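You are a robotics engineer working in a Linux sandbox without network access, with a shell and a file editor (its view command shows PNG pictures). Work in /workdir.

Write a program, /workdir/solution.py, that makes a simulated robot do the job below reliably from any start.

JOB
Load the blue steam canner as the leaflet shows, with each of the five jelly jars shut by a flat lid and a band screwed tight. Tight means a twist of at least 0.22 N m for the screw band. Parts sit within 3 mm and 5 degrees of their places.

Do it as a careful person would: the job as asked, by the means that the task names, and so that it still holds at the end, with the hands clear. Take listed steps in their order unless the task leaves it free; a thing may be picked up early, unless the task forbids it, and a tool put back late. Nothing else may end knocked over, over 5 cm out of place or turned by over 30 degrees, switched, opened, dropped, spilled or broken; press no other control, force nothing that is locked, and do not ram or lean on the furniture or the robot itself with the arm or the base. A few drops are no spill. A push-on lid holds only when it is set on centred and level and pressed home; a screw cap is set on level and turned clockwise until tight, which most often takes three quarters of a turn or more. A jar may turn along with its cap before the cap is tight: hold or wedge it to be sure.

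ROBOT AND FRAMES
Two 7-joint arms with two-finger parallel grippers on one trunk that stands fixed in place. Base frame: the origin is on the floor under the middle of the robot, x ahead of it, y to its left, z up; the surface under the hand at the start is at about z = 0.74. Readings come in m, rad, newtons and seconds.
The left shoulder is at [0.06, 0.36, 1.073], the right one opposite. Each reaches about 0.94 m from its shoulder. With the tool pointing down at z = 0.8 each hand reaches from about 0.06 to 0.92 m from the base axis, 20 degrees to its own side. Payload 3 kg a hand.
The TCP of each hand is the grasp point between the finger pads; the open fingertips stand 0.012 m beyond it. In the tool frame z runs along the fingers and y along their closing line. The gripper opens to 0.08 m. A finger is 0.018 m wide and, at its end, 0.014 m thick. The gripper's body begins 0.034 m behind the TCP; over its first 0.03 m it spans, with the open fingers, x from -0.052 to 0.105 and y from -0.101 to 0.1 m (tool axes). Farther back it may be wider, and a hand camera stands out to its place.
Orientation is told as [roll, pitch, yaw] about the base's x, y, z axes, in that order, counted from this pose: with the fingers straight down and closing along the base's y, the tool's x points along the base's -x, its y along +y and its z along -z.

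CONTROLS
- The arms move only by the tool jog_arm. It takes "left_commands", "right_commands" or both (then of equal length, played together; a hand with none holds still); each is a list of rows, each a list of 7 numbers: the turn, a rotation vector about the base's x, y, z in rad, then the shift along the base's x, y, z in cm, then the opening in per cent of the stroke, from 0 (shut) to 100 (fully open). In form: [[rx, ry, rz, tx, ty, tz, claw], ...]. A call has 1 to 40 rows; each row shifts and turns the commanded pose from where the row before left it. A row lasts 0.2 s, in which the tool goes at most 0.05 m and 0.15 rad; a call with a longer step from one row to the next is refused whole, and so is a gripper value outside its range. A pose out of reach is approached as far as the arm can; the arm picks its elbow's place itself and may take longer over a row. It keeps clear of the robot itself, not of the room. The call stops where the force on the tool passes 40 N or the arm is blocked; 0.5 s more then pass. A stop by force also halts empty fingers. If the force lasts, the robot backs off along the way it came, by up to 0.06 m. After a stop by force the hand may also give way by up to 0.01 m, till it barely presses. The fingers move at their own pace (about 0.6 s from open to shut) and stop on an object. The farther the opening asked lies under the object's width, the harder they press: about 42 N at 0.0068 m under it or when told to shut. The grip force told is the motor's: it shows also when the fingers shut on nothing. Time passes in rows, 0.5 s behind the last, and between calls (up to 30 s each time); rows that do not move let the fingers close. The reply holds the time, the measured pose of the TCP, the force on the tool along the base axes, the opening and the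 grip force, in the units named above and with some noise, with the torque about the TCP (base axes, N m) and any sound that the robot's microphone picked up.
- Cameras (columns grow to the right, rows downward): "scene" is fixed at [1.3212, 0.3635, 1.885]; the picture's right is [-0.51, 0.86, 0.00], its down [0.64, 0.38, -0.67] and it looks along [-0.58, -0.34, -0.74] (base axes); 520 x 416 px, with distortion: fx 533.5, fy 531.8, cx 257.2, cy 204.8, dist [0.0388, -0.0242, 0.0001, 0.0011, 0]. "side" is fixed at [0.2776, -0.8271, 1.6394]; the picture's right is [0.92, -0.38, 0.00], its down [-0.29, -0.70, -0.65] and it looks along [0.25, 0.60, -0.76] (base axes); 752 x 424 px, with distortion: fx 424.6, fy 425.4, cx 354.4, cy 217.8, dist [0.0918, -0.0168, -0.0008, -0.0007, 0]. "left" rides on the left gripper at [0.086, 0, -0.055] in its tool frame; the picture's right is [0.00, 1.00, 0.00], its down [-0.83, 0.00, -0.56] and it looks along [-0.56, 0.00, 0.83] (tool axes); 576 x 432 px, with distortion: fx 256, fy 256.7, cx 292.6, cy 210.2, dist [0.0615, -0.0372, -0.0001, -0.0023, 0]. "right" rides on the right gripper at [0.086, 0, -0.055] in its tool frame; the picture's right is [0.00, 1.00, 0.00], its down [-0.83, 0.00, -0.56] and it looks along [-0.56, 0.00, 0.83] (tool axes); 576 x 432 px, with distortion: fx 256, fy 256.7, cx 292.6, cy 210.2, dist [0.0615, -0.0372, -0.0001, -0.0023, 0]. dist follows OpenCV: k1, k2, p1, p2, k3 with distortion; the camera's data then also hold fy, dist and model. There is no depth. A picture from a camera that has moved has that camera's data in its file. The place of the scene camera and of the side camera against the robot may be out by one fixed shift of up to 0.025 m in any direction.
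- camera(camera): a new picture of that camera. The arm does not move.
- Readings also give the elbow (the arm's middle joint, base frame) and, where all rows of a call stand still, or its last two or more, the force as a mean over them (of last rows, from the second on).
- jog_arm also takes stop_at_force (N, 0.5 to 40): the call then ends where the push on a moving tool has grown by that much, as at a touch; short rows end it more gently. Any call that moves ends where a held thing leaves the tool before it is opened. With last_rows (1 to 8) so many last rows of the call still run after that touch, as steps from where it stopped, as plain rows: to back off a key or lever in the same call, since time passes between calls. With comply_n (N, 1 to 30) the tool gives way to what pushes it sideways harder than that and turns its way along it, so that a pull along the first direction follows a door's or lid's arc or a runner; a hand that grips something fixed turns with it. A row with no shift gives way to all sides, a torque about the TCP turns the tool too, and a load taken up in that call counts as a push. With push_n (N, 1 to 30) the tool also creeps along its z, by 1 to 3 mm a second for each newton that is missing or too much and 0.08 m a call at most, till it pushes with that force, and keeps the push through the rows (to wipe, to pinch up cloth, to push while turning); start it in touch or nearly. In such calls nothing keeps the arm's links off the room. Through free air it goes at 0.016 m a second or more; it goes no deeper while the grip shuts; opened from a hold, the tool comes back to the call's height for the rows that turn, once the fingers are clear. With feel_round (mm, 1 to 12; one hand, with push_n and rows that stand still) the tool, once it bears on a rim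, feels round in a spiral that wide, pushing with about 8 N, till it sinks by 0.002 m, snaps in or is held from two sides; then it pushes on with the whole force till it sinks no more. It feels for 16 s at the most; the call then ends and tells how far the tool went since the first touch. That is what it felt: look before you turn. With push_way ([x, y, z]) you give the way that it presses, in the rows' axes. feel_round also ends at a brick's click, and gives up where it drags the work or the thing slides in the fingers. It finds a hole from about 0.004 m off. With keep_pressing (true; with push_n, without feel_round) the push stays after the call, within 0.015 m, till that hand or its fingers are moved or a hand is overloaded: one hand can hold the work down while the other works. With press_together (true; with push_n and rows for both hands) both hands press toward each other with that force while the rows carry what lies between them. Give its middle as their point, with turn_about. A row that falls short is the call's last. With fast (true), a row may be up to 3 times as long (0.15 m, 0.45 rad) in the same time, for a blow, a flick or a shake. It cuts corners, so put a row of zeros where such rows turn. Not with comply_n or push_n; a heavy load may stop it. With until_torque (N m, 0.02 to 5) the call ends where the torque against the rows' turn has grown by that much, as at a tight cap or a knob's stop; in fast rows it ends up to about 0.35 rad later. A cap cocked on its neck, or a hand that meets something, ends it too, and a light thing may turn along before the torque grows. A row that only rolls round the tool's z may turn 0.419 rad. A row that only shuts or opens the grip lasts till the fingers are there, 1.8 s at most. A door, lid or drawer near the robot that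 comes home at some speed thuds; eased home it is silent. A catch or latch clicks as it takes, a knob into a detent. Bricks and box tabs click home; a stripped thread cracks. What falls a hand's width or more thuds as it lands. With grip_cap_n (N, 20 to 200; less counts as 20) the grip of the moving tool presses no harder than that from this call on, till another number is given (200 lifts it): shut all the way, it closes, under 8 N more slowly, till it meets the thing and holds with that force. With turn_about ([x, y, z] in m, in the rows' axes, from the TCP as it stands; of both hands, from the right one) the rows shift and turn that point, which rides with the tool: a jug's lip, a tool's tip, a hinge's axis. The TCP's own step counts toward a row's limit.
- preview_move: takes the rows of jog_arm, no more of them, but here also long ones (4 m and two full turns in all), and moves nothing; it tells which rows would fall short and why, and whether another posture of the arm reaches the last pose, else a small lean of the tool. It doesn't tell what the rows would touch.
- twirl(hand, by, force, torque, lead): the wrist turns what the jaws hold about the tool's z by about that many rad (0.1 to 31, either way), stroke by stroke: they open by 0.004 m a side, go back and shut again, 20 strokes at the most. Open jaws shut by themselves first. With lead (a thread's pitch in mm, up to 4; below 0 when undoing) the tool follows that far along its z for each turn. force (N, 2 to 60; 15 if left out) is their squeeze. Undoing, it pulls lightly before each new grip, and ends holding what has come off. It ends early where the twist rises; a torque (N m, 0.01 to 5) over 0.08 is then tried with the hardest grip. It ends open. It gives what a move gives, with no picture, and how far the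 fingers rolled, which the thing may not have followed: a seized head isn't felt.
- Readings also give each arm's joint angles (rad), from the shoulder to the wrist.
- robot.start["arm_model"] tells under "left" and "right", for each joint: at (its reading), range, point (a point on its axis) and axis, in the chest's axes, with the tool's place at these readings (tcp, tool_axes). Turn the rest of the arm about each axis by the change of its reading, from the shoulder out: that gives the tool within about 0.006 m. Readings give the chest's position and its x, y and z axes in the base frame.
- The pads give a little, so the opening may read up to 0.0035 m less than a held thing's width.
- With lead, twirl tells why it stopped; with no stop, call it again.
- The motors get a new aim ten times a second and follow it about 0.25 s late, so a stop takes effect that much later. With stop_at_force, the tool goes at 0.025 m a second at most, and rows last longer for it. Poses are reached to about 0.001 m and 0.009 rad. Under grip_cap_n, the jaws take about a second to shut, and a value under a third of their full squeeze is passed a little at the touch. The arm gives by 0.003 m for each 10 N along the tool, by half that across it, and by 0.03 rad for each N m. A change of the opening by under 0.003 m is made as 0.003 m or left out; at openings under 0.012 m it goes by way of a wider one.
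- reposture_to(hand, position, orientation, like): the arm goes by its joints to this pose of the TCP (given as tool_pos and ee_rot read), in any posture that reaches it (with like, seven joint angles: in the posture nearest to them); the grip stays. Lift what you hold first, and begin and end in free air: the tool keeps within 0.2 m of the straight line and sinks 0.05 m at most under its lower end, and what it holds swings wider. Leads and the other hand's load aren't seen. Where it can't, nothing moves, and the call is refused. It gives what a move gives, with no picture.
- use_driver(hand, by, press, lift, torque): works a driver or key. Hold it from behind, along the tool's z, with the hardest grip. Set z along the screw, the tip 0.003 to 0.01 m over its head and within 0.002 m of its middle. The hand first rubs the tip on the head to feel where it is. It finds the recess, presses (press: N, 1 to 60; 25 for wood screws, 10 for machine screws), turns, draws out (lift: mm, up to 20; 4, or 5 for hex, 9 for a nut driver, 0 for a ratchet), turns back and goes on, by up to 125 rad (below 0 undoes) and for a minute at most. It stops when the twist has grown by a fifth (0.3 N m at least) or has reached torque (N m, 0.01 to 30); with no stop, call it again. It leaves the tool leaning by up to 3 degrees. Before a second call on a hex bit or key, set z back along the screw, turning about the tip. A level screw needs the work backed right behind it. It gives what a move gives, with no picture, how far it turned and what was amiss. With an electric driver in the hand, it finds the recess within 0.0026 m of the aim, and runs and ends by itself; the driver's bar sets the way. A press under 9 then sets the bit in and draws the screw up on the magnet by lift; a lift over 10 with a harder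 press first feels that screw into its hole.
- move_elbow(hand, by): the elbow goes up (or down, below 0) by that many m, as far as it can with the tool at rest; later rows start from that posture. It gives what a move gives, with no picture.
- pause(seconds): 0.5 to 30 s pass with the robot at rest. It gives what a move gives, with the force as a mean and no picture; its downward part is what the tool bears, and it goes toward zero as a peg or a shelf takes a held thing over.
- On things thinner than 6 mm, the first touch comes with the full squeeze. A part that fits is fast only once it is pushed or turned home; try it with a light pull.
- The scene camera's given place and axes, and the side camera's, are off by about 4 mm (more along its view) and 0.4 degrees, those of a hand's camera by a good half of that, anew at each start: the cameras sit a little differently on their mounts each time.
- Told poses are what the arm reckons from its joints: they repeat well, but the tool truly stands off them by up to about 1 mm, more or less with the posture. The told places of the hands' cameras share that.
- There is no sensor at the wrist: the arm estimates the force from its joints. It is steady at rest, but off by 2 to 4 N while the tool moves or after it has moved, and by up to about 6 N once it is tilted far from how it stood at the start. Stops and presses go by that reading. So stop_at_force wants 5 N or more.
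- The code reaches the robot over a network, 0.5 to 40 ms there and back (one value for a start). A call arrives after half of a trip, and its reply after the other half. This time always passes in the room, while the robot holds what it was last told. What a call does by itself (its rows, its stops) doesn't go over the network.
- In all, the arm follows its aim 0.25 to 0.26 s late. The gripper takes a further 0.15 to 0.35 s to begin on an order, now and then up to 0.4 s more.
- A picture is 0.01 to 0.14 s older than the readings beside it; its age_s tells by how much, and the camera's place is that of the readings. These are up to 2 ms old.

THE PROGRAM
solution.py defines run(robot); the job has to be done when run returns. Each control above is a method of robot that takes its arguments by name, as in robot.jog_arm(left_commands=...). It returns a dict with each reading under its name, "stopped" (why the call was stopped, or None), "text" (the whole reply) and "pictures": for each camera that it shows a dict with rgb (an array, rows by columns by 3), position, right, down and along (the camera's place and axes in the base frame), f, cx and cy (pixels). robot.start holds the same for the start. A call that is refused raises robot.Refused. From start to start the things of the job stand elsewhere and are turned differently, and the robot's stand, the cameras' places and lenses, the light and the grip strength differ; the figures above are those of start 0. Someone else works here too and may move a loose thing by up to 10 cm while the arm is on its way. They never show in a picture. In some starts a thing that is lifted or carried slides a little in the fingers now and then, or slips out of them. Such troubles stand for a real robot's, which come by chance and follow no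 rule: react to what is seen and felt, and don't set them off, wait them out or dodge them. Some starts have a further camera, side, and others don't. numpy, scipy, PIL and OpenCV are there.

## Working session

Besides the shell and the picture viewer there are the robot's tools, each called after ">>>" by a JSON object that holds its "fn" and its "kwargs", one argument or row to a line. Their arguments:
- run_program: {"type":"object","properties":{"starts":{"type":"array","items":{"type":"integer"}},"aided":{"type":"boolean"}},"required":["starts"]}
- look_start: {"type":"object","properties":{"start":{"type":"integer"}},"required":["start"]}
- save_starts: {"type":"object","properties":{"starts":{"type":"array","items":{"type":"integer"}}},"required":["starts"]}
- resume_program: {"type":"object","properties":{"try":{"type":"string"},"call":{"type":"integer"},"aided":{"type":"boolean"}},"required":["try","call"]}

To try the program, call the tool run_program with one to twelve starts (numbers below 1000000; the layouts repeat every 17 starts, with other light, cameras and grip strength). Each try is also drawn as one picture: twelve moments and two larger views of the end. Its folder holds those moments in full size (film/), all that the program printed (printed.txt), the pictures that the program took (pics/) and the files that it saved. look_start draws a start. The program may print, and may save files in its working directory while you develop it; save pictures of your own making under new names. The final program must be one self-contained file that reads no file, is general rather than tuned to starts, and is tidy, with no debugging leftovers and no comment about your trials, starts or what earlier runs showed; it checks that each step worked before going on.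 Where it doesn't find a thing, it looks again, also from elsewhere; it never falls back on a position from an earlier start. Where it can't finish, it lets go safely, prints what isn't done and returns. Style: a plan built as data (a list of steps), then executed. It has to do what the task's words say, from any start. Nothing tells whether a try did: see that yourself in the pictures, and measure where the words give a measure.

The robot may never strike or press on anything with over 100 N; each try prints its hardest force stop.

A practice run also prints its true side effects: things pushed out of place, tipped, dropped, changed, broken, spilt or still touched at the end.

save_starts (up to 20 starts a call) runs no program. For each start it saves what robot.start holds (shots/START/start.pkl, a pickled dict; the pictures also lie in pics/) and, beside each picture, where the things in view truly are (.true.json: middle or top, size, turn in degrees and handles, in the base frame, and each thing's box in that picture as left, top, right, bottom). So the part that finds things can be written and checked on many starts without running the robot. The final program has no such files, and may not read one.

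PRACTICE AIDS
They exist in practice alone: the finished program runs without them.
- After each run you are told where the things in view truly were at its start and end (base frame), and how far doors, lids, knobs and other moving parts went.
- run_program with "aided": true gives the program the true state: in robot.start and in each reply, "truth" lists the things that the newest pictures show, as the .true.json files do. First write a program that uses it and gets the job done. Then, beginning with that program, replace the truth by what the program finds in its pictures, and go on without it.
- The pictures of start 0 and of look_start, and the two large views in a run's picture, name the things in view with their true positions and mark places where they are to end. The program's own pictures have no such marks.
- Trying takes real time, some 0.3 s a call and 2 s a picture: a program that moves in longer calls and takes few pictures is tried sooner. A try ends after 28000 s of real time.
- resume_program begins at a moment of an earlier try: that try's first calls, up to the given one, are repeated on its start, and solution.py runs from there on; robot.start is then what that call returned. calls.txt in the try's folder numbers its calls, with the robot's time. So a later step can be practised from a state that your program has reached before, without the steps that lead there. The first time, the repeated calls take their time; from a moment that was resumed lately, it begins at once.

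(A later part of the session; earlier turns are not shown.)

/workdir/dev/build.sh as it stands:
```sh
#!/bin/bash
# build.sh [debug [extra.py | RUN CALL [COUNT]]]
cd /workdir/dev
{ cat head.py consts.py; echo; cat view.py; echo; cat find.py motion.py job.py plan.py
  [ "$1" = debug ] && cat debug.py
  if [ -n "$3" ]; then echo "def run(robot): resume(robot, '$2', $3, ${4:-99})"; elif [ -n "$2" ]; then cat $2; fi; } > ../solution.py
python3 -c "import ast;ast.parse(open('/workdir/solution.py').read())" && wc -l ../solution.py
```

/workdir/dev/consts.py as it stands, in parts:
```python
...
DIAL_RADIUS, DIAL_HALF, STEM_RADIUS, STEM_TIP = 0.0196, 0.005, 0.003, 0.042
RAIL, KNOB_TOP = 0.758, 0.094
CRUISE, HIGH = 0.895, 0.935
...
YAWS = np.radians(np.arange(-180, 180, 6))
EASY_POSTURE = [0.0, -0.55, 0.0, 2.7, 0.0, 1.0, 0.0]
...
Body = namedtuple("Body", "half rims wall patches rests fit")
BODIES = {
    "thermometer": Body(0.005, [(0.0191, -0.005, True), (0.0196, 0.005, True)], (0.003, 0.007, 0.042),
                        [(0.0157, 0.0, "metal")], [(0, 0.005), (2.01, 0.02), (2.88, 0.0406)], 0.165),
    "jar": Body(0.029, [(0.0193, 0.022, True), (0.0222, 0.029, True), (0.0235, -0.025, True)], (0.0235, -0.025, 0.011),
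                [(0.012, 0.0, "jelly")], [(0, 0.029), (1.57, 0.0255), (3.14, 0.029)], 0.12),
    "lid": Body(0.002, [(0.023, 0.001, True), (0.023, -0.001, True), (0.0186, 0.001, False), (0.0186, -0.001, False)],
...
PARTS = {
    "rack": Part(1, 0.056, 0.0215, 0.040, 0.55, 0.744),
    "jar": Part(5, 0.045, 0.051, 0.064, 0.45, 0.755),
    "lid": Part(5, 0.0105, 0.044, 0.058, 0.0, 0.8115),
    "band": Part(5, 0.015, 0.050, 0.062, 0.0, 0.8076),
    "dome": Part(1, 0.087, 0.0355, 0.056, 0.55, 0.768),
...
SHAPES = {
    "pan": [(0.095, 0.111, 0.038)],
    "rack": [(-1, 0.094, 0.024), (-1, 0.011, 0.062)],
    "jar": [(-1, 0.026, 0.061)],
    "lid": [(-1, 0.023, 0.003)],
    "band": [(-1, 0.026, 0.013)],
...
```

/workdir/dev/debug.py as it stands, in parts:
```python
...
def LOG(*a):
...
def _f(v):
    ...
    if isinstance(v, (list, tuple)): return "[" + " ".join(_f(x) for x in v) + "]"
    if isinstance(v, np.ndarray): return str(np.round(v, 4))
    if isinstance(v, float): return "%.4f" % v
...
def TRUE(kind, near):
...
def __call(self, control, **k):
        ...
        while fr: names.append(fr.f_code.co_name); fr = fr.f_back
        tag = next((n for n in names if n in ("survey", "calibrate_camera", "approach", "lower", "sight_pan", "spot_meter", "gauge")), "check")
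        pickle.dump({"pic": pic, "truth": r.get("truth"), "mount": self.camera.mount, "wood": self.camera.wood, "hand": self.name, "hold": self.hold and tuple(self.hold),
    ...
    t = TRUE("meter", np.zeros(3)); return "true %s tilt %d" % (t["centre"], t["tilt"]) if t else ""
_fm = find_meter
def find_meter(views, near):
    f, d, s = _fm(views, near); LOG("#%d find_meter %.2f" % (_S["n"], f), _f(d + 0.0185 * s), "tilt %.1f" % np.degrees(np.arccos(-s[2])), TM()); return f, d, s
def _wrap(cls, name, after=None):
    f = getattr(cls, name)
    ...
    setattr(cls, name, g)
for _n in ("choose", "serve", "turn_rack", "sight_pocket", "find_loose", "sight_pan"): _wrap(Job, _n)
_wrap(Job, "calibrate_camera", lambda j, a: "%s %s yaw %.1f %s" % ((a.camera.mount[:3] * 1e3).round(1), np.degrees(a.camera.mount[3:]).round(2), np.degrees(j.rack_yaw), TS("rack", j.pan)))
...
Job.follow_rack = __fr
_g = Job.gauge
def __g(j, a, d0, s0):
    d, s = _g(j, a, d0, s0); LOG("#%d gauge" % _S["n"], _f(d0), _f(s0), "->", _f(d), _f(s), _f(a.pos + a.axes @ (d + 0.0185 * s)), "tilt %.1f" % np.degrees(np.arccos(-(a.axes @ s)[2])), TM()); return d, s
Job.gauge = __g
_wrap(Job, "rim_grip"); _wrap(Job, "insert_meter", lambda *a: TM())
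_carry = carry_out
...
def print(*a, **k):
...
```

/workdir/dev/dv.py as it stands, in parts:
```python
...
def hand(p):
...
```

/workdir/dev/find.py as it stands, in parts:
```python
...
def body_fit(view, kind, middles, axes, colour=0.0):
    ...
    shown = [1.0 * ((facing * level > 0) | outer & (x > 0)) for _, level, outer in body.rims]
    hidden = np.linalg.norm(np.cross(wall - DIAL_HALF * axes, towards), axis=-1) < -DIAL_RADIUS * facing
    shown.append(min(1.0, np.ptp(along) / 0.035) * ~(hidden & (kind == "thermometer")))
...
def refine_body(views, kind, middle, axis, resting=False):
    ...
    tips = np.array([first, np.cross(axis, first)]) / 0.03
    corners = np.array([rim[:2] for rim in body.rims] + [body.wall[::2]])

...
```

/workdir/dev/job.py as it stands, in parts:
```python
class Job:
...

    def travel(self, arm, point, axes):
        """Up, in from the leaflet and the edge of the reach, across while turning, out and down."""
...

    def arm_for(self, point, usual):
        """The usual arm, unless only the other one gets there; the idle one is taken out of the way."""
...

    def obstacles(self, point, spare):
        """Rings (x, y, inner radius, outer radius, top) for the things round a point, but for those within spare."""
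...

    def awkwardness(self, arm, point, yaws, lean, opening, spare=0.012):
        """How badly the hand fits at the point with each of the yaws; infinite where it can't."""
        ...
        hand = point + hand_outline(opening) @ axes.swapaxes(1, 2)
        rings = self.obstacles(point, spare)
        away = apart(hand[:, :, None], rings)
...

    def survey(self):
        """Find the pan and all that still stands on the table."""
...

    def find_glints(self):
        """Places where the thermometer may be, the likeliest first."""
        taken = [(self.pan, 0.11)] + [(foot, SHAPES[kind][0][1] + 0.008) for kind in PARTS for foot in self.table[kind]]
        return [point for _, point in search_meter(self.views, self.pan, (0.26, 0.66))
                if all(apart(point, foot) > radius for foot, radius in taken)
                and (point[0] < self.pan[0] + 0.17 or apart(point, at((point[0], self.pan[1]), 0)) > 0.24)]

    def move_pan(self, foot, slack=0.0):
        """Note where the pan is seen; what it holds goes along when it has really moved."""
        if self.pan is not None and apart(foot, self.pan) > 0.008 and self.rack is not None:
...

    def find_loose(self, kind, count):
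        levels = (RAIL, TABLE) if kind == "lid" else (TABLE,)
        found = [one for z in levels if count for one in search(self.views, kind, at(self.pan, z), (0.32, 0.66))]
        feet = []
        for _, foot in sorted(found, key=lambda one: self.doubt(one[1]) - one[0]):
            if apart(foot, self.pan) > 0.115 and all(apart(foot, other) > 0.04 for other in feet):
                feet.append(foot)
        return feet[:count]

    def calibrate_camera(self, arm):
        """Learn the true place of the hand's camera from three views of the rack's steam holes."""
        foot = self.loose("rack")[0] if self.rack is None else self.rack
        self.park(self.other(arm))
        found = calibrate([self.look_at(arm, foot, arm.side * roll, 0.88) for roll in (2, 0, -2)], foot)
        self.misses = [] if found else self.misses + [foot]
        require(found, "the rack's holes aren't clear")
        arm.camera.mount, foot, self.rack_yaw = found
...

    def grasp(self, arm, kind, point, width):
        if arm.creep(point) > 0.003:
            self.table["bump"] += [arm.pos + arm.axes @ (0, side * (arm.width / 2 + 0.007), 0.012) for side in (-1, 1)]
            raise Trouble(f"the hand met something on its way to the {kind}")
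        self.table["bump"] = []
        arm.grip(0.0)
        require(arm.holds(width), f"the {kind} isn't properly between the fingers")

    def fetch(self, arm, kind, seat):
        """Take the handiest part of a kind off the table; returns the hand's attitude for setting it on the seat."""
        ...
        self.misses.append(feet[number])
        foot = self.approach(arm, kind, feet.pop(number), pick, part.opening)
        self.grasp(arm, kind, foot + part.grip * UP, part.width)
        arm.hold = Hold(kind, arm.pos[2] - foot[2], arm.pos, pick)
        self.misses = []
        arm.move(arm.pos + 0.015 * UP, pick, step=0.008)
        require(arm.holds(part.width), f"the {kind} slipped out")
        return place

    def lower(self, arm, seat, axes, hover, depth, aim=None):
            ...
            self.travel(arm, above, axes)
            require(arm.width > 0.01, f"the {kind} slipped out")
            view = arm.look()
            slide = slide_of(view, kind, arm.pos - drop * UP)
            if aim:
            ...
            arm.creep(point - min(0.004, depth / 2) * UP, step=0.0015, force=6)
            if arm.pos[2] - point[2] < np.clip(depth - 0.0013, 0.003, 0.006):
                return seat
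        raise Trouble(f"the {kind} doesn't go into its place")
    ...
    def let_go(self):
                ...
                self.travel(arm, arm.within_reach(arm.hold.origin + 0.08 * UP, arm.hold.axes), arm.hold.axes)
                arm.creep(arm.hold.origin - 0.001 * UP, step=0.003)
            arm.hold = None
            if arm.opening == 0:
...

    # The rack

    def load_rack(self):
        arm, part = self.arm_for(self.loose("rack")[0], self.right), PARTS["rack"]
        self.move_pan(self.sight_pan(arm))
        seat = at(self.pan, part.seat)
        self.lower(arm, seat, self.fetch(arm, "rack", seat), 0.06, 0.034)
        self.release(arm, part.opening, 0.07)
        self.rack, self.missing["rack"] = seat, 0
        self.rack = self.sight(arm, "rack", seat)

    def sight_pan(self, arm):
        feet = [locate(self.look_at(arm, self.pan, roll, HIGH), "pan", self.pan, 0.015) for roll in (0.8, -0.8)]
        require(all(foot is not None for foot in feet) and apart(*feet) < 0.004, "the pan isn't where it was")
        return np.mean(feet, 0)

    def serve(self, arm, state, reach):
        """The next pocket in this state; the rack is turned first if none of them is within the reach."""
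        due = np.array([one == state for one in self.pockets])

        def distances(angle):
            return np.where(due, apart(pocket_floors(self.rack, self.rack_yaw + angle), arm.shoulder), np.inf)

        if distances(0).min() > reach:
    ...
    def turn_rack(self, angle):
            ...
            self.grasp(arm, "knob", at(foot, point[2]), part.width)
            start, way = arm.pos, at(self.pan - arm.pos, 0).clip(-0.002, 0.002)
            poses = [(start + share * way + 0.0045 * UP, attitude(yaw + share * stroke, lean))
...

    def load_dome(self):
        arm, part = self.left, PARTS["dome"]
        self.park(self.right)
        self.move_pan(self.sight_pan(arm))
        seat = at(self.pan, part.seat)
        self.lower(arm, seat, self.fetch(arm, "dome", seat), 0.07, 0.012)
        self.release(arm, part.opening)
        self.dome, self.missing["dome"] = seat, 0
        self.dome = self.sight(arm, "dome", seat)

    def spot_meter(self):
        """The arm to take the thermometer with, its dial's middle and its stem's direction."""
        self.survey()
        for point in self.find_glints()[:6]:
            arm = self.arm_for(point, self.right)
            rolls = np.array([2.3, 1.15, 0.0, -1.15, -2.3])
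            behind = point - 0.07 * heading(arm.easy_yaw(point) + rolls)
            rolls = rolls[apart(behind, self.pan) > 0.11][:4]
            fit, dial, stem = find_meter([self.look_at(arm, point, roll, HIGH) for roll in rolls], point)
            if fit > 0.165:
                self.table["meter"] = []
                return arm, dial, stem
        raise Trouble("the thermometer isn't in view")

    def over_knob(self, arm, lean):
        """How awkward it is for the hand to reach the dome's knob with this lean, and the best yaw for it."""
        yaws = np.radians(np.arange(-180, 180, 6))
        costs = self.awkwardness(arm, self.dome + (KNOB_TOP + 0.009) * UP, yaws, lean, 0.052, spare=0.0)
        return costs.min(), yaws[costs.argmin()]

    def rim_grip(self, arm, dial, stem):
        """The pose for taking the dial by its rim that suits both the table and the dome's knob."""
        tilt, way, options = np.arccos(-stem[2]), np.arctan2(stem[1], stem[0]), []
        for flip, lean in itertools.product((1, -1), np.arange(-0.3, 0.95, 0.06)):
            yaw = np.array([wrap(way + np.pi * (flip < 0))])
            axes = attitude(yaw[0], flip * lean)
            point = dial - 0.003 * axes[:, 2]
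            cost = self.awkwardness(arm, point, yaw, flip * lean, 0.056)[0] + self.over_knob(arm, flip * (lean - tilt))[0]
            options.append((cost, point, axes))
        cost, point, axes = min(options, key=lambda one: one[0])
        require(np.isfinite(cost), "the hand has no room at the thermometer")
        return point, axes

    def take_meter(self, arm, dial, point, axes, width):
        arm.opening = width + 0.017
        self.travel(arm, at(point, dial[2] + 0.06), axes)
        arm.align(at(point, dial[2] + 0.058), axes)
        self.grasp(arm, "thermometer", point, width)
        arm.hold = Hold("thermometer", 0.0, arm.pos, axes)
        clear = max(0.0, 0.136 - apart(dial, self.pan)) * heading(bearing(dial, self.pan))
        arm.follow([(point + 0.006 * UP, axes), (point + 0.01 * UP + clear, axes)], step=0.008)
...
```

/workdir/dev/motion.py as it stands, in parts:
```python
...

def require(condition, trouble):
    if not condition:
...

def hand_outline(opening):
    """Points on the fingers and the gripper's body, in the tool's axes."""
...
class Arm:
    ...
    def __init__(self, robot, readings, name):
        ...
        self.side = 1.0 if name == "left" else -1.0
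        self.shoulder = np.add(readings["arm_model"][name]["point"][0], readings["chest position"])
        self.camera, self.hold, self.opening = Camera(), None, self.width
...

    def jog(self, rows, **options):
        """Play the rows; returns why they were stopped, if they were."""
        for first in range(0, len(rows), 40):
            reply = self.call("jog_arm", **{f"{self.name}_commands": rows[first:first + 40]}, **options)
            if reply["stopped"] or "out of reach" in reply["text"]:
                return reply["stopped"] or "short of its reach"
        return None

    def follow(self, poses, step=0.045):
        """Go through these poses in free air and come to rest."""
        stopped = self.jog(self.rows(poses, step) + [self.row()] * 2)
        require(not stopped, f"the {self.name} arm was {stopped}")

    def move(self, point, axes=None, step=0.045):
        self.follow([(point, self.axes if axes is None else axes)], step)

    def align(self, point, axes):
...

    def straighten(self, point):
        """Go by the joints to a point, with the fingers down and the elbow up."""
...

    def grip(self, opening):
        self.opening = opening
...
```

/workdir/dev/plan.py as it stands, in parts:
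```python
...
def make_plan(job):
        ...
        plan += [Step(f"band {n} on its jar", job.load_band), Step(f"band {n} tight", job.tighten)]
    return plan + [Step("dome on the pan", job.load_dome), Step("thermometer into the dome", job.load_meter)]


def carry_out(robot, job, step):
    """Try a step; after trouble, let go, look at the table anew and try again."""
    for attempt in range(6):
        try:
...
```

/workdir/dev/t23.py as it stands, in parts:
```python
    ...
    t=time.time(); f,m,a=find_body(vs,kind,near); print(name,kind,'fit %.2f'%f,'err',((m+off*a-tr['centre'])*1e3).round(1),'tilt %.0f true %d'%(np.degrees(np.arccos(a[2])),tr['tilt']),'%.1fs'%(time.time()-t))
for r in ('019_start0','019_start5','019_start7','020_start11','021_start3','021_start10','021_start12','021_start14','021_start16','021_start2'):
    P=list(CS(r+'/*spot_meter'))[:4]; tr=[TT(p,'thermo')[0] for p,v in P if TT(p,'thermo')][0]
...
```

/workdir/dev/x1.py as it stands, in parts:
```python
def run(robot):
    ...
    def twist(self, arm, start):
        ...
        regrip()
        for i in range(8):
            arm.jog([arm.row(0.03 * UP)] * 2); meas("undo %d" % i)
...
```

```bash
cd /workdir/dev && cat > /tmp/e2.py <<'EOF'
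exec(open('/workdir/dev/ed.py').read())
# thermometer's axis = the normal of its face
cut('consts.py','    "thermometer": Body(','    "jar": Body(','''    "thermometer": Body(0.005, [(0.0191, 0.005, True), (0.0196, -0.005, True)], (0.003, -0.042, -0.007),
                        [(0.0157, 0.0, "metal")], [(3.14, 0.005), (1.13, 0.02), (0.26, 0.0406)], 0.165),
''')
sub('find.py','np.cross(wall - DIAL_HALF * axes, towards), axis=-1) < -DIAL_RADIUS * facing','np.cross(wall + DIAL_HALF * axes, towards), axis=-1) < DIAL_RADIUS * facing')
sub('find.py','[body.wall[::2]])','[body.wall[:2]])')
sub('motion.py','''def require(condition''','''SHORT = "short of its reach"


def require(condition''')
sub('motion.py','or "short of its reach"','or SHORT')
sub('motion.py','''        self.shoulder = np.add(''','''        self.home = np.array([0.42, self.side * 0.42, 1.05])
        self.shoulder = np.add(''')
cut('motion.py','    def straighten(','    def grip(','''    def straighten(self):
        """Go home by the joints, to a posture with the fingers down and the elbow up."""
        if self.pos[2] < 0.97:
            self.jog(self.rows([(self.within_reach(at(self.pos, 0.99), self.axes), self.axes)], 0.03))
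        self.call("reposture_to", hand=self.name, position=list(self.home), orientation=[0, 0, 0], like=EASY_POSTURE)

''')
cut('job.py','    def travel(','    def arm_for(','''    def route(self, arm, point, axes):
        """Up, in from the leaflet and the edge of the reach, across while turning, out and down."""
        height = max(point[2], HIGH if self.dome is not None or arm.hold and arm.hold.kind == "dome" else CRUISE)
        swing = Rotation.from_matrix(axes @ arm.axes.T).magnitude()
        if apart(point, arm.pos) < 0.008 and swing < 0.05:
            return [(point, axes)]

        def inside(end):
            end = at(end, max(height, end[2]))
            end[0] = min(end[0], np.inf if self.pan is None else self.pan[0] + 0.02)
            return end - max(0.0, apart(end, arm.shoulder) - 0.70) * heading(bearing(end, arm.shoulder))

        poses = [(at(arm.pos, max(height, arm.pos[2])), arm.axes)]
        if apart(point, arm.pos) > 0.04 or swing > 0.2:
            poses += [(inside(arm.pos), arm.axes), (inside(point), axes)]
        poses += [(at(point, height), axes)]
        path = arm.path([(arm.within_reach(*pose), pose[1]) for pose in poses], 0.044)[1:]
        return [(arm.within_reach(*pose), pose[1]) for pose in path] + [(point, axes)]

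    def travel(self, arm, point, axes):
        """Take the route to a pose; where a joint comes to its end on the way, set out anew from home."""
        try:
            arm.follow(self.route(arm, point, axes))
        except OutOfReach:
            arm.straighten()
            arm.follow(self.route(arm, point, axes))

    def park(self, arm):
        """Take the hand home, out of the other one's way, and undo any drift of the elbow."""
        if np.linalg.norm(arm.pos - arm.home) > 0.02:
            self.travel(arm, arm.home, attitude(0))
        if abs(arm.read("joint angles") - EASY_POSTURE).max() > 0.55:
            arm.straighten()

''')
sub('motion.py','''SHORT = "short of its reach"
''','''class OutOfReach(Trouble):
    """An arm fell short of a pose."""
''')
cut('motion.py','    def jog(','    def move(','''    def jog(self, rows, **options):
        """Play the rows until they are stopped or fall short; returns the last reply."""
        for first in range(0, len(rows), 40):
            reply = self.call("jog_arm", **{f"{self.name}_commands": rows[first:first + 40]}, **options)
            if reply["stopped"] or "out of reach" in reply["text"]:
                break
        return reply

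    def follow(self, poses, step=0.045):
        """Go through these poses in free air and come to rest."""
        reply = self.jog(self.rows(poses, step) + [self.row()] * 2)
        require(not reply["stopped"], f"the {self.name} arm was {reply['stopped']}")
        if "out of reach" in reply["text"]:
            raise OutOfReach(f"the {self.name} arm doesn't reach there")

''')
cut('job.py','    def obstacles(','    def awkwardness(','''    def obstacles(self, point, spare, within):
        """Rings (x, y, inner radius, outer radius, top) for the things round a point, but for those within spare."""
        things = [(kind, foot) for kind, feet in self.table.items() for foot in feet]
        things += [("jar", foot) for foot, state in zip(self.jars, self.pockets) if state != "empty"]
        things += [(kind, foot) for kind, foot in (("rack", self.rack), ("dome", self.dome)) if foot is not None]
        things = [(kind, foot) for kind, foot in things if apart(foot, point) >= spare] + [("pan", self.pan)]
        rings = [(*foot[:2], *radii, foot[2] + top) for kind, foot in things for *radii, top in SHAPES[kind]]
        return np.array([one for one in rings if apart(one, point) < one[3] + within]).reshape(-1, 5)

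''')
sub('job.py','rings = self.obstacles(point, spare)','rings = np.r_[self.obstacles(point, spare, 0.15), [(0, 0, -1, 9, TABLE - 0.001)]]')
cut('job.py','    def find_glints(','    def move_pan(','''    def find_glints(self):
        """Places where the thermometer may be, the likeliest first: the leaflet and the table's edge glint too."""
        taken = [(self.pan, 0.11)] + [(foot, SHAPES[kind][0][1] + 0.008) for kind in PARTS for foot in self.table[kind]]
        front = min([self.pan[0] - 0.2] + [point[0] for point in self.table["rail"]]) - 0.03
        points = [point for _, point in search_patches(self.views, "metal", self.pan, (0.26, 0.66))
                  if point[0] > front and all(apart(point, foot) > radius for foot, radius in taken)]
        return sorted(points, key=lambda point: point[0] > self.pan[0] + 0.19 and abs(point[1] - self.pan[1]) < 0.24)

''')
sub('job.py','''    def grasp(self, arm, kind, point, width):
        if arm.creep(point) > 0.003:
''','''    def grasp(self, arm, kind, point, width):
        if kind == "lid" and arm.axes[2, 2] < -0.8:
            arm.creep(point + 0.005 * UP)
            if arm.creep(point, step=0.0004, force=5) > 0.0007:
                arm.move(arm.pos + 0.0006 * UP)
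        else:
            arm.creep(point)
        if np.linalg.norm(arm.pos - point) > 0.0038:
''')
sub('job.py','''        foot = self.approach(arm, kind, feet.pop(number), pick, part.opening)
''','''        try:
            foot = self.approach(arm, kind, feet.pop(number), pick, part.opening)
        except Trouble:
            if kind in BODIES:
                self.put_right(arm, kind, self.misses[-1])
            raise
''')
sub('job.py','''    # The rack

''','''    # Things that lie anyhow

    def inspect(self, arm, kind, near):
        """The middle and axis of a thing near a point, from views all round it, or None."""
        rolls = np.array([2.3, 1.15, 0.0, -1.15, -2.3])
        cameras = near - 0.07 * heading(arm.easy_yaw(near) + rolls)
        height = CRUISE if self.dome is None else HIGH
        views = [self.look_at(arm, near, roll, height) for roll in rolls[apart(cameras, self.pan) > 0.11][:4]]
        fit, middle, axis = find_body(views, kind, near)
        return (middle, axis) if fit > BODIES[kind].fit else None

    def grip_across(self, arm, point, axis, opening, later):
        """The hand's best attitude for closing across an axis; later tells the cost of that axis in the tool's axes."""
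        yaws = wrap(bearing(axis, UP) + YAWS)
        yaws, options = yaws[abs(attitude(yaws)[..., 1] @ axis) < 0.06], []
        for lean in np.linspace(-0.96, 0.96, 41):
            costs = self.awkwardness(arm, point, yaws, lean, opening)
            options += [(cost + later(axis @ axes), axes) for cost, axes in zip(costs, attitude(yaws, lean))
                        if np.isfinite(cost)]
        require(options, f"the {arm.name} hand has no room or reach there")
        return min(options, key=lambda one: one[0])[1]

    def take(self, arm, kind, point, axes, width):
        """Come down on a thing, take it and draw it clear of the pan."""
        arm.opening = min(width + 0.016, 0.064)
        self.travel(arm, point + 0.052 * UP, axes)
        arm.align(point + 0.05 * UP, axes)
        self.grasp(arm, kind, point, width)
        arm.hold = Hold(kind, 0.0, arm.pos, axes)
        clear = max(0.0, 0.136 - apart(point, self.pan)) * heading(bearing(point, self.pan))
        arm.follow([(point + 0.008 * UP, axes), (point + 0.012 * UP + clear, axes)], step=0.008)
        require(arm.holds(width), f"the {kind} slipped out")

    def set_aside(self, arm, kind, height, lean):
        """Give what the hand holds a free spot that both arms reach as the place to put it back."""
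        spots = level_grid(self.pan + (-0.09, -self.pan[1], height), (0.09, 0.3), 0.015).reshape(-1, 3)
        rings = self.obstacles(self.pan, 0.0, np.inf)
        room = (apart(spots[:, None], rings) - rings[:, 3]).min(1).clip(max=0.12)
        far = np.maximum(apart(spots, self.left.shoulder), apart(spots, self.right.shoulder))
        spot = spots[np.argmax(room - 0.05 * far - (far - 0.76).clip(0))]
        yaws = arm.easy_yaw(spot) + np.r_[-2.3:-0.8:0.1, 0.9:2.4:0.1]
        arm.hold = Hold(kind, 0.0, spot, attitude(yaws[self.awkwardness(arm, spot, yaws, lean, 0.064).argmin()], lean))

    def face_off(self, arm, middle, lean, roll=0.0):
        """Hold a thing's middle before the other hand's open fingers, both hands leaning and rolled alike."""
        other, meeting = self.other(arm), np.array([self.pan[0] - 0.17, 0.0, 1.0])
        axes, facing = (attitude(-one.side * np.pi / 2, lean) @ turn(roll * UP) for one in (arm, other))
        self.travel(arm, meeting - axes @ middle, axes)
        other.opening = 0.066
        self.travel(other, meeting - 0.09 * facing[:, 2], facing)
        other.move(meeting - 0.07 * facing[:, 2], facing)

    def gauge(self, arm, kind, middle, axis):
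        """Measure a thing in the hand with both cameras; its middle and axis are in the tool's axes."""
        views = [self.left.look(), self.right.look()]
        poses = [(arm.pos + arm.axes @ middle, arm.axes @ turn([0, tip, 0]) @ axis) for tip in (0, -0.15, 0.15)]
        fit, middle, axis = max((refine_body(views, kind, *pose) for pose in poses), key=lambda one: one[0])
        require(fit > 0.1 and arm.width > 0.003, f"the {kind} isn't in the hand")
        return (middle - arm.pos) @ arm.axes, axis @ arm.axes

    def hand_over(self, giver, kind, middle, axis, lean, depth, width):
        """Pass a thing to the other hand, which takes it from its top, depth short of its middle and leaning by lean.

        Its middle and axis are given in the giver's axes and returned in the taker's.
        """
        taker = self.other(giver)
        crossed = np.pi / 4 if kind in ("lid", "band") else 0.0
        self.face_off(giver, middle, (np.pi + lean + np.arctan2(axis[0], axis[2])) / 2, crossed)
        middle, axis = self.gauge(giver, kind, middle, axis)
        middle, axis, facing = giver.pos + giver.axes @ middle, giver.axes @ axis, taker.axes
        taker.align(middle - (depth + 0.027) * facing[:, 2], facing)
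        self.grasp(taker, kind, middle - depth * facing[:, 2], width)
        giver.grip(0.064)
        giver.hold = None
        self.set_aside(taker, kind, depth + (PARTS[kind].grip - depth if kind in PARTS else STEM_TIP), lean)
        giver.move(giver.pos - 0.05 * giver.axes[:, 2], step=0.01)
        return taker, (middle - taker.pos) @ taker.axes, axis @ taker.axes

    def put_right(self, arm, kind, near):
        """Where a part near this point has fallen over, take it so that it is put back upright on a free spot."""
        found = self.inspect(arm, kind, near)
        require(found, f"the {kind} isn't where it was")
        (middle, axis), part, half = found, PARTS[kind], BODIES[kind].half
        if axis[2] > 0.99 and abs(middle[2] - half - np.array([TABLE, RAIL])).min() < 0.004:
            return
        depth, flat = part.grip - half, abs(axis[2]) > 0.6
        point = middle + depth * axis * (np.sign(axis[2]) if flat else -1.0 * (kind == "jar"))
        point[2] = max(point[2], TABLE + part.grip) if flat else point[2]
        axes = self.grip_across(arm, point, axis, part.opening, lambda own: 20 * own[0] ** 2 if flat else 1 + own[0])
        self.take(arm, kind, point, axes, part.width)
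        middle, axis = (middle - arm.hold.origin) @ axes, axis @ axes
        if axis[2] > 0.6 or kind == "jar" and axis[0] < -0.6:
            self.hand_over(arm, kind, middle, axis, 0.0, depth, part.width)
        else:
            tipped = 0.45 * np.sign(-axis[0]) * (kind == "band" and not flat)
            self.set_aside(arm, kind, part.grip if flat else part.width / 2, tipped)
        raise Trouble(f"the {kind} had fallen over and is stood up again")

    # The rack

''')
sub('job.py','''                arm.creep(arm.hold.origin - 0.001 * UP, step=0.003)
''','''                arm.creep(at(arm.hold.origin, max(arm.hold.origin[2] - 0.001, TABLE + 0.014)), step=0.003)
''')
cut('job.py','    def spot_meter(','',
'''    def spot_meter(self):
        """The arm to take the thermometer with, its dial's middle and the way that the dial faces."""
        self.survey()
        for point in self.find_glints()[:6]:
            arm = self.arm_for(point, self.right)
            found = self.inspect(arm, "thermometer", point)
            if found:
                self.table["meter"] = []
                return arm, *found
        raise Trouble("the thermometer isn't in view")

    def over_knob(self, arm, lean):
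        """How awkward it is for the hand to reach the dome's knob with this lean, and the best yaw for it."""
        costs = self.awkwardness(arm, self.dome + (KNOB_TOP + 0.009) * UP, YAWS, lean, 0.052, spare=0.0)
        return costs.min(), YAWS[costs.argmin()]

    def take_by_stem(self, arm, dial, face):
        """Take the thermometer that lies on its face and pass it to the other hand."""
        point = dial - 0.03 * face
        _, axes, _ = self.choose(arm, [point], point, 0.023, 0.63)
        self.take(arm, "thermometer", point, axes, 2 * STEM_RADIUS)
        lean = min(np.arange(0, -0.65, -0.05), key=lambda lean: self.over_knob(self.other(arm), lean)[0])
        return self.hand_over(arm, "thermometer", (dial - point) @ axes, face @ axes, lean, 0.003, 2 * DIAL_RADIUS)

    def take_by_rim(self, arm, dial, face):
        """Take the thermometer so that the hand fits over the knob; where it can't, move it to a free spot first."""
        axes = self.grip_across(arm, dial, face, 0.056, lambda own: min(99, self.over_knob(arm, upright_lean(own))[0]))
        point = dial - 0.003 * axes[:, 2]
        self.take(arm, "thermometer", point, axes, 2 * DIAL_RADIUS)
        if not np.isfinite(self.over_knob(arm, upright_lean(face @ axes))[0]):
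            self.set_aside(arm, "thermometer", point[2] - TABLE, np.arcsin(-axes[2, 0]))
            raise Trouble("the thermometer lay too closely hemmed in and is moved")
        self.face_off(arm, (dial - point) @ axes, 1.3)
        return arm, (dial - point) @ axes, face @ axes

    def load_meter(self):
        arm, dial, face = self.spot_meter()
        arm, dial, face = (self.take_by_stem if face[2] < -0.5 else self.take_by_rim)(arm, dial, face)
        dial, face = self.gauge(arm, "thermometer", dial, face)
        other = self.other(arm)
        other.move(other.pos + (0, other.side * 0.1, 0))
        self.park(other)
        self.insert_meter(arm, dial, face)

    def insert_meter(self, arm, dial, face):
        lean = upright_lean(face)
        cost, yaw = self.over_knob(arm, lean)
        require(np.isfinite(cost), "the hand has no room at the dome's knob")
        axes = attitude(yaw, lean)
        axes = turn(np.cross(axes @ face, UP)) @ axes
        home = (KNOB_TOP + DIAL_HALF) * UP - axes @ dial
        viewing = attitude(yaw, max(lean, -0.2))
        self.park(arm)
        self.travel(arm, arm.within_reach(self.dome + home + 0.1 * UP, viewing), viewing)
        self.dome = self.sight(arm, "dome", self.dome)
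        point = self.dome + home
        self.travel(arm, arm.within_reach(point + 0.07 * UP, axes), axes)
        arm.align(point + (STEM_TIP + 0.003) * UP, axes)
        arm.creep(point - 0.002 * UP, step=0.003, force=6)
        if arm.pos[2] - point[2] > 0.01:
            arm.jog([arm.row()] * 3, push_n=8, feel_round=5, push_way=[0, 0, -1])
        require(arm.pos[2] - point[2] < 0.01 and arm.width > 0.03, "the stem doesn't go into the knob")
        self.release(arm, 0.052)
        require(apart(self.sight(arm, "dial", self.dome), self.dome) < 0.005, "the thermometer isn't in the knob")
''')
sub('motion.py','''def hand_outline(''','''def upright_lean(axis):
    """The hand's lean at which an axis, given in the tool's axes, points up."""
    return np.arctan2(-axis[0], -axis[2])


def hand_outline(''')
sub('plan.py','range(6)','range(8)')
# debug
cut('debug.py','_fm = find_meter','def _wrap(','''_fm = find_body
def TB(kind, m):
    t = TRUE(kind, m); return "true %s tilt %d" % (t["centre"], t["tilt"]) if t else ""
def find_body(views, kind, near):
    f, d, s = _fm(views, kind, near); LOG("#%d find_body" % _S["n"], kind, "%.2f" % f, _f(d - 0.0185 * s * (kind == "thermometer")), "tilt %.1f" % np.degrees(np.arccos(s[2])), TB(kind, d)); return f, d, s
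''')
cut('debug.py','def __g(j, a, d0, s0):','Job.gauge','''def __g(j, a, k, d0, s0):
    d, s = _g(j, a, k, d0, s0); m = a.pos + a.axes @ (d - 0.0185 * s * (k == "thermometer")); LOG("#%d gauge" % _S["n"], _f(d0), _f(s0), "->", _f(d), _f(s), _f(m), "tilt %.1f" % np.degrees(np.arccos((a.axes @ s)[2])), TB(k, m)); return d, s
''')
sub('debug.py','_wrap(Job, "rim_grip");','_wrap(Job, "grip_across"); _wrap(Job, "set_aside", lambda j, a, *r: _f([a.hold.origin, a.hold.axes]));')
sub('debug.py','"spot_meter", "gauge")','"inspect", "gauge")')
sub('debug.py','''    if isinstance(v, np.ndarray): return str(np.round(v, 4))''','''    if isinstance(v, np.ndarray): return str(np.round(v, 4)).replace("\\n", "")''')
EOF
python3 /tmp/e2.py && ./build.sh debug && cat > t25.py <<'EOF'
exec(open('/workdir/dev/off.py').read())
for run,a,b,kind,col,call in (('020_start1',121,133,'jar','jelly',73),('020_start1',145,158,'jar','jelly',73),('021_start10',239,255,'lid','metal',225),('021_start15',291,312,'band','gold',279)):
    P=[(p,v) for p,v in CS(run+'/*survey') if a<=int(p['name'].split('/c')[1][:4])<=b]; vs=[v for p,v in P]
    T={tuple(t['centre']):t for p,v in P for t in TT(p,NAME[kind])}
    pan=at(TC(P[2][0],'pan')[0],TABLE)
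    def rep(s,f):
        t=min(T.values(),key=lambda t:apart(t['centre'],f)); return '%.2f@%.0fmm(t%d z%.3f)'%(s,apart(t['centre'],f)*1e3,t['tilt'],t['centre'][2])
    print(run,len(vs),kind)
    for z in ((RAIL,TABLE) if kind=='lid' else (TABLE,)): print('  search',z,[rep(s,f) for s,f in search(vs,kind,at(pan,z),(.32,.66)) if apart(f,pan)>.115][:9])
    print('  patches',[rep(s,f) for s,f in search_patches(vs,col,pan,(.32,.66)) if apart(f,pan)>.115][:9])
EOF
python3 t25.py
```

```text
1382 ../solution.py
020_start1 6 jar
  search 0.74 ['0.33@1mm(t0 z0.769)', '0.29@1mm(t0 z0.769)', '0.24@4mm(t0 z0.769)']
  patches ['0.64@13mm(t0 z0.769)', '0.58@18mm(t0 z0.769)', '0.49@5mm(t90 z0.766)', '0.46@10mm(t0 z0.769)', '0.42@120mm(t0 z0.784)', '0.11@222mm(t0 z0.769)']
020_start1 6 jar
  search 0.74 ['0.32@1mm(t0 z0.769)', '0.30@1mm(t0 z0.769)', '0.25@4mm(t0 z0.769)']
  patches ['0.63@9mm(t0 z0.769)', '0.59@17mm(t0 z0.769)', '0.46@5mm(t90 z0.766)', '0.46@10mm(t0 z0.769)', '0.36@119mm(t0 z0.784)', '0.36@89mm(t0 z0.784)', '0.34@149mm(t0 z0.784)', '0.13@221mm(t0 z0.769)']
021_start10 6 lid
  search 0.758 ['0.29@1mm(t0 z0.760)', '0.29@1mm(t0 z0.760)', '0.22@4mm(t180 z0.742)', '0.19@246mm(t180 z0.742)', '0.17@309mm(t0 z0.813)', '0.14@205mm(t0 z0.813)', '0.13@362mm(t0 z0.813)', '0.13@231mm(t0 z0.813)', '0.10@267mm(t0 z0.813)']
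  search 0.74 ['0.42@1mm(t180 z0.742)', '0.24@261mm(t180 z0.742)', '0.21@9mm(t0 z0.760)', '0.20@5mm(t0 z0.760)', '0.16@313mm(t0 z0.813)', '0.12@370mm(t0 z0.813)', '0.12@208mm(t0 z0.813)', '0.11@584mm(t0 z0.813)', '0.11@185mm(t0 z0.813)']
  patches ['0.98@253mm(t180 z0.742)', '0.96@1mm(t0 z0.760)', '0.96@3mm(t0 z0.760)', '0.91@5mm(t180 z0.742)', '0.62@222mm(t0 z0.813)', '0.57@364mm(t0 z0.813)', '0.57@190mm(t0 z0.813)', '0.56@201mm(t0 z0.813)', '0.50@319mm(t0 z0.813)']
021_start15 6 band
  search 0.74 ['0.35@83mm(t0 z0.746)', '0.34@1mm(t0 z0.746)', '0.34@171mm(t0 z0.746)', '0.31@72mm(t0 z0.746)', '0.30@1mm(t0 z0.746)']
  patches ['0.67@420mm(t0 z0.746)', '0.66@185mm(t0 z0.746)', '0.64@31mm(t0 z0.746)', '0.62@60mm(t0 z0.746)', '0.59@28mm(t0 z0.746)', '0.56@67mm(t0 z0.746)', '0.29@628mm(t0 z0.746)', '0.27@693mm(t0 z0.746)', '0.11@589mm(t0 z0.746)']
```

```bash
cd /workdir/dev && cat > /tmp/e3.py <<'EOF'
exec(open('/workdir/dev/ed.py').read())
cut('job.py','    def find_loose(','    def calibrate_camera(','''    def find_loose(self, kind, count):
        """The likeliest feet of so many parts; a mere patch of the right colour may be one that has fallen over."""
        if not count:
            return []
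        levels, half = (RAIL, TABLE) if kind == "lid" else (TABLE,), (0.32, 0.66)
        found = [one for z in levels for one in search(self.views, kind, at(self.pan, z), half)]
        if kind in BODIES:
            patches = search_patches(self.views, LOOKS[kind].colour, self.pan, half)
            found += [(0.15 * score, point) for score, point in patches]
        feet = []
        for _, foot in sorted(found, key=lambda one: self.doubt(one[1]) - one[0]):
            if apart(foot, self.pan) > 0.115 and all(apart(foot, other) > 0.04 for other in feet):
                feet.append(foot)
        return feet[:count]

''')
cut('job.py','    def load_rack(','    def serve(','''    def load_rack(self):
        arm, part = self.right, PARTS["rack"]
        if self.rack is None:
            arm = self.arm_for(self.loose("rack")[0], arm)
            self.move_pan(self.sight_round(arm, "pan", self.pan))
            seat = at(self.pan, part.seat)
            self.lower(arm, seat, self.fetch(arm, "rack", seat), 0.06, 0.034)
            self.release(arm, part.opening, 0.07)
            self.rack, self.missing["rack"] = seat, 0
        self.rack = self.sight(arm, "rack", self.rack)

    def centre_rack(self):
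        """Shift the rack back to the pan's middle where the work has moved it."""
        for _ in range(3):
            foot = self.sight_round(self.arm_for(self.rack, self.right), "knob", self.rack)
            self.rack, self.jars = foot, self.jars + foot - self.rack
            if apart(self.rack, self.pan) < 0.0013:
                return
            self.turn_rack(0.0)

''')
sub('job.py','''    def survey(self):''','''    def sight_round(self, arm, kind, near):
        """A thing's foot as the mean of views from three sides."""
        feet = [locate(self.look_at(arm, near, roll, HIGH), kind, near, 0.015) for roll in (2.1, 0.0, -2.1)]
        feet = np.array([foot for foot in feet if foot is not None])
        require(len(feet) > 1 and np.ptp(feet, 0).max() < 0.005, f"the {kind} isn't where it was")
        return feet.mean(0)

    def survey(self):''')
sub('job.py','.clip(-0.002, 0.002)','.clip(-0.004, 0.004)')
cut('job.py','    def load_dome(','    def spot_meter(','''    def load_dome(self):
        arm, part = self.left, PARTS["dome"]
        self.park(self.right)
        if self.dome is None:
            self.move_pan(self.sight_round(arm, "pan", self.pan), 0.005)
            seat = at(self.pan, part.seat)
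            self.lower(arm, seat, self.fetch(arm, "dome", seat), 0.07, 0.012)
            self.release(arm, part.opening)
            self.dome, self.missing["dome"] = seat, 0
        self.dome = self.sight(arm, "dome", self.dome)

''')
sub('job.py','''            if arm.pos[2] - point[2] < np.clip(depth - 0.0013, 0.003, 0.006):
''','''            require(arm.width > 0.01, f"the {kind} slipped out")
            if arm.pos[2] - point[2] < np.clip(depth - 0.0013, 0.003, 0.006):
''')
sub('plan.py','''    return plan + [Step("dome on the pan", job.load_dome), Step("thermometer into the dome", job.load_meter)]
''','''    return plan + [
        Step("rack in the pan's middle", job.centre_rack),
        Step("dome on the pan", job.load_dome),
        Step("thermometer into the dome", job.load_meter),
    ]
''')
sub('debug.py','"find_loose", "sight_pan")','"find_loose", "sight_round")')
sub('debug.py','"lower", "sight_pan"','"lower", "sight_round"')
EOF
python3 /tmp/e3.py && cat > x2.py <<'EOF'
def run(robot): resume(robot, "021_start10", 296, 1)
EOF
./build.sh debug x2.py; grep -n "sight_pan\|search_meter\|find_meter\|refine_meter\|rim_grip" ../solution.py
```

```text
1408 ../solution.py
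```

>>> {"fn": "resume_program", "kwargs": {
  "try": "021_start10",
  "call": 296,
  "aided": true
}}

```text
start 10: the program ran to its end; ended at 901 s after 166 calls; force stops 1, the hardest at 40 N; side effects: none; picture: runs/022_start10/film.png
truly, at the start (base frame, m): canner pan middle [0.613, -0.033, 0.759], turned -88.0 degrees; jar rack middle [0.72, -0.455, 0.771], turned -76.0 degrees; small jelly jar middle [0.46, 0.397, 0.769], turned -19.0 degrees; flat sealing lid middle [0.408, -0.162, 0.76], turned -93.0 degrees; small jelly jar middle [0.457, 0.314, 0.769], turned 116.0 degrees; flat sealing lid middle [0.405, -0.225, 0.76], turned -93.0 degrees; small jelly jar middle [0.468, 0.217, 0.769], turned -97.0 degrees; flat sealing lid middle [0.401, -0.288, 0.76], turned -93.0 degrees; small jelly jar middle [0.44, 0.023, 0.769], turned 175.0 degrees; flat sealing lid middle [0.398, -0.35, 0.76], turned -93.0 degrees; small jelly jar middle [0.631, 0.136, 0.769], turned -73.0 degrees; flat sealing lid middle [0.394, -0.413, 0.76], turned -93.0 degrees; glass canner dome middle [0.648, 0.323, 0.787], turned -106.0 degrees; dial thermometer middle [0.727, -0.341, 0.763], turned 88.0 degrees; screw band middle [0.497, -0.192, 0.746], turned -91.0 degrees; screw band middle [0.495, -0.26, 0.746], turned -90.0 degrees
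truly, at the end (base frame, m): canner pan middle [0.613, -0.033, 0.759], turned -88.0 degrees; jar rack middle [0.614, -0.032, 0.775], turned -35.0 degrees; small jelly jar middle [0.65, -0.081, 0.784], turned -36.0 degrees; flat sealing lid middle [0.67, -0.012, 0.813], turned -87.0 degrees; small jelly jar middle [0.556, -0.016, 0.784], turned 151.0 degrees; flat sealing lid middle [0.612, 0.029, 0.813], turned -80.0 degrees; small jelly jar middle [0.67, -0.012, 0.784], turned -140.0 degrees; flat sealing lid middle [0.651, -0.082, 0.813], turned -51.0 degrees; small jelly jar middle [0.581, -0.082, 0.784], turned 121.0 degrees; flat sealing lid middle [0.556, -0.016, 0.813], turned -15.0 degrees; small jelly jar middle [0.613, 0.028, 0.784], turned -86.0 degrees; flat sealing lid middle [0.58, -0.081, 0.813], turned 6.0 degrees; glass canner dome middle [0.648, 0.323, 0.787], turned -106.0 degrees; dial thermometer middle [0.727, -0.341, 0.763], turned 88.0 degrees; screw band middle [0.497, -0.192, 0.746], turned -91.0 degrees; screw band middle [0.495, -0.26, 0.746], turned -90.0 degrees
lid 5 on its jar: the right arm was stopped in row 2 (right hand): the held thing left the tool; the commanded pose is now the measured one
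lid 5 on its jar: the lid isn't properly between the fingers
lid 5 on its jar: the lid had fallen over and is stood up again
resumed: True
```

```bash
cd /workdir/dev && ./lg 022_start10 296 500 215
```

```text
 512.5 STEP #296 lid 5 on its jar
 512.5 #296 serve [right jar 0.7850] -> 4 
 512.5 #296 choose [right [[ 0.4713 -0.3087 0.7505]] [ 0.5811 -0.0826 0.826 ] 0.0580 0.0000] -> [0 A(0.42,-0.00) A(2.30,-0.00)] 
 517.9 #298 locate lid NONE near [ 0.4713 -0.3087 0.74 ] true [0.472, -0.309] z0.740 yaw 21 tilt 180
 523.0 #300 locate lid NONE near [ 0.4713 -0.3087 0.74 ] true [0.472, -0.309] z0.740 yaw 21 tilt 180
 529.7 #302 locate lid NONE near [ 0.4713 -0.3087 0.74 ] true [0.472, -0.309] z0.740 yaw 21 tilt 180
 548.3 #310 find_body lid 0.48 [ 0.473 -0.3094 0.7395] tilt 179.0 true [0.472, -0.309, 0.742] tilt 180
 548.3 #310 grip_across [right [ 0.4732 -0.3095 0.7505] [-0.0178 0.0025 -0.9998] 0.0580 _] -> A(0.49,-0.00) 
 567.9 #314 right {f5} [ 0.4732 -0.3095 0.7525] yaw 0.49 F [ 0.6 -1.1 0.1] T [0.09 0.29 0.2 ] w 0.0611 touch10
 570.6 #316 grasp [right lid [ 0.4732 -0.3095 0.7505] 0.0440] -> at [ 0.4732 -0.3092 0.7531] w 0.0442 true [0.472, -0.31] z0.740 yaw 19 tilt 180
 571.4 #317 right {} [ 0.4731 -0.31 0.7612] yaw 0.49 F [ 0. -1.7 -1.6] T [0.18 0.09 0.2 ] w 0.0154 stopped in row 2 (right hand): the held thing left the tool; the commanded pose is now the measured one
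 571.4 PRINT #317 lid 5 on its jar: the right arm was stopped in row 2 (right hand): the held thing left the tool; the commanded pose is now the measured one 
 581.3 #323 right reposture_to {'hand': 'right', 'position': [0.42, -0.42, 1.05], 'orientation': [0, 0, 0], 'like': [0.0, -0.55, 0.0, 2.7, 0.0, 1.0, 0.0]} [ 0.4203 -0.4202 1.0502] yaw 0.00 F [ 0.6 -0.6 0. ] T [0.11 
 604.6 #337 serve [right jar 0.7850] -> 4 
 618.4 #338 choose [right [[ 0.4713 -0.3107 0.7505]] [ 0.5811 -0.0826 0.826 ] 0.0580 0.0000] -> [0 A(0.42,-0.00) A(2.30,-0.00)] 
 621.6 #340 locate lid NONE near [ 0.4713 -0.3107 0.74 ] true [0.472, -0.31] z0.740 yaw 19 tilt 180
 626.6 #342 locate lid NONE near [ 0.4713 -0.3107 0.74 ] true [0.472, -0.31] z0.740 yaw 19 tilt 180
 633.3 #344 locate lid NONE near [ 0.4713 -0.3107 0.74 ] true [0.472, -0.31] z0.740 yaw 19 tilt 180
 651.9 #352 find_body lid 0.49 [ 0.473 -0.3097 0.7392] tilt 180.0 true [0.472, -0.31, 0.742] tilt 180
 651.9 #352 grip_across [right [ 0.473 -0.3097 0.7505] [ 0. 0. -1.] 0.0580 _] -> A(0.52,-0.00) 
 671.4 #357 right {f5} [ 0.4721 -0.3096 0.7524] yaw 0.52 F [-1.1 -1.3 3.6] T [0.41 0.17 0.22] w 0.0611 touch10
 673.8 #359 right {} [ 0.4724 -0.3096 0.7558] yaw 0.52 F [ 0.6 -0.7 -1. ] T [0.22 0.18 0.24] w 0.0000 stopped in row 1 (right hand): the force on the tool passed its limit at 40 N (the readings are from after the
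 673.8 PRINT #359 lid 5 on its jar: the lid isn't properly between the fingers 
 705.1 #378 serve [right jar 0.7850] -> 4 
 717.8 #379 choose [right [[ 0.4693 -0.3027 0.7685]] [ 0.5811 -0.0826 0.826 ] 0.0580 0.0000] -> [0 A(0.42,-0.00) A(2.30,-0.00)] 
 721.0 #381 locate lid NONE near [ 0.4693 -0.3027 0.758 ] true [0.475, -0.311] z0.740 yaw 20 tilt 180
 726.0 #383 locate lid NONE near [ 0.4693 -0.3027 0.758 ] true [0.475, -0.311] z0.740 yaw 20 tilt 180
 732.7 #385 locate lid NONE near [ 0.4693 -0.3027 0.758 ] true [0.475, -0.311] z0.740 yaw 20 tilt 180
 751.3 #393 find_body lid 0.49 [ 0.4753 -0.3112 0.7393] tilt 179.7 true [0.475, -0.311, 0.742] tilt 180
 751.3 #393 grip_across [right [ 0.4753 -0.3112 0.7505] [-0.0058 0.0013 -1. ] 0.0580 _] -> A(0.62,-0.00) 
 771.9 #398 right {f5} [ 0.4753 -0.3112 0.7524] yaw 0.62 F [ 0.1 -0.5 0.8] T [0.2 0.14 0.11] w 0.0608 touch12
 774.6 #400 grasp [right lid [ 0.4753 -0.3112 0.7505] 0.0440] -> at [ 0.4754 -0.3113 0.7525] w 0.0442 true [0.477, -0.31] z0.740 yaw 27 tilt 180
 789.7 #406 gauge [0. 0.0002 0.0132] [0.004 0.0044 1. ] -> [-0.0037 0.0007 0.0118] [-0.0579 0.0598 0.9965] [ 0.445 -0.002 1.0028] tilt 85.1 true [0.444, -0.003, 1.001] tilt 90
 796.0 #410 grasp [left lid [0.445 0.0065 1.0028] 0.0440] -> at [0.4457 0.0063 1.0026] w 0.0442 true [0.445, -0.003] z0.970 yaw -1 tilt 90
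 797.3 #411 set_aside [left lid 0.0105 0.0000] -> [[0.4333 0.12 0.7505] A(-2.26,-0.00)]
 799.5 PRINT #412 lid 5 on its jar: the lid had fallen over and is stood up again 
 826.7 #420 left reposture_to {'hand': 'left', 'position': [0.42, 0.42, 1.05], 'orientation': [0, 0, 0], 'like': [0.0, -0.55, 0.0, 2.7, 0.0, 1.0, 0.0]} [0.4199 0.4202 1.0498] yaw -0.00 F [ 0.3 -0.3 -1.9] T [-0.01 0.
 849.9 #434 serve [right jar 0.7850] -> 4 
 859.8 #435 choose [right [[0.4333 0.1213 0.7505]] [ 0.5811 -0.0826 0.826 ] 0.0580 0.0000] -> [0 A(1.68,-0.00) A(2.30,-0.00)] 
 864.5 #437 locate lid [0.4337 0.1208] moved [ 0.4 -0.6] fit 0.54 err [ 0.7 -0.2] z0.740 tilt 0
 866.1 #439 locate lid [0.4337 0.1211] moved [0. 0.4] fit 0.64 err [0.7 0.1] z0.740 tilt 0
 876.8 #446 grasp [right lid [0.4337 0.1211 0.7505] 0.0440] -> at [0.4341 0.1216 0.7524] w 0.0442 true [0.434, 0.121] z0.740 yaw -30 tilt 0
 881.4 #449 slide lid 0.0 true [ 0.3 0. -0.5] tilt 0
 881.4 #449 locate jar [ 0.5815 -0.0821] moved [0.4 0.5] fit 0.34 err [ 0.5 -0.1] z0.755 tilt 0
 886.2 #453 lower lid -> [ 0.5815 -0.0821 0.8155] at [ 0.5825 -0.0824 0.8278] left -0.1 true [0.583, -0.083] z0.815 yaw 6 tilt 0
 890.0 #457 locate lid [ 0.5808 -0.0817] moved [-0.8 0.4] fit 0.73 err [ 0.8 -0.7] z0.811 tilt 0
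 901.1 #462 right reposture_to {'hand': 'right', 'position': [0.42, -0.42, 1.05], 'orientation': [0, 0, 0], 'like': [0.0, -0.55, 0.0, 2.7, 0.0, 1.0, 0.0]} [ 0.4201 -0.42 1.0496] yaw -0.00 F [ 0.6 -0.7 1.6] T [0.12 0
 901.1 PRINT #462 resumed: True 
```

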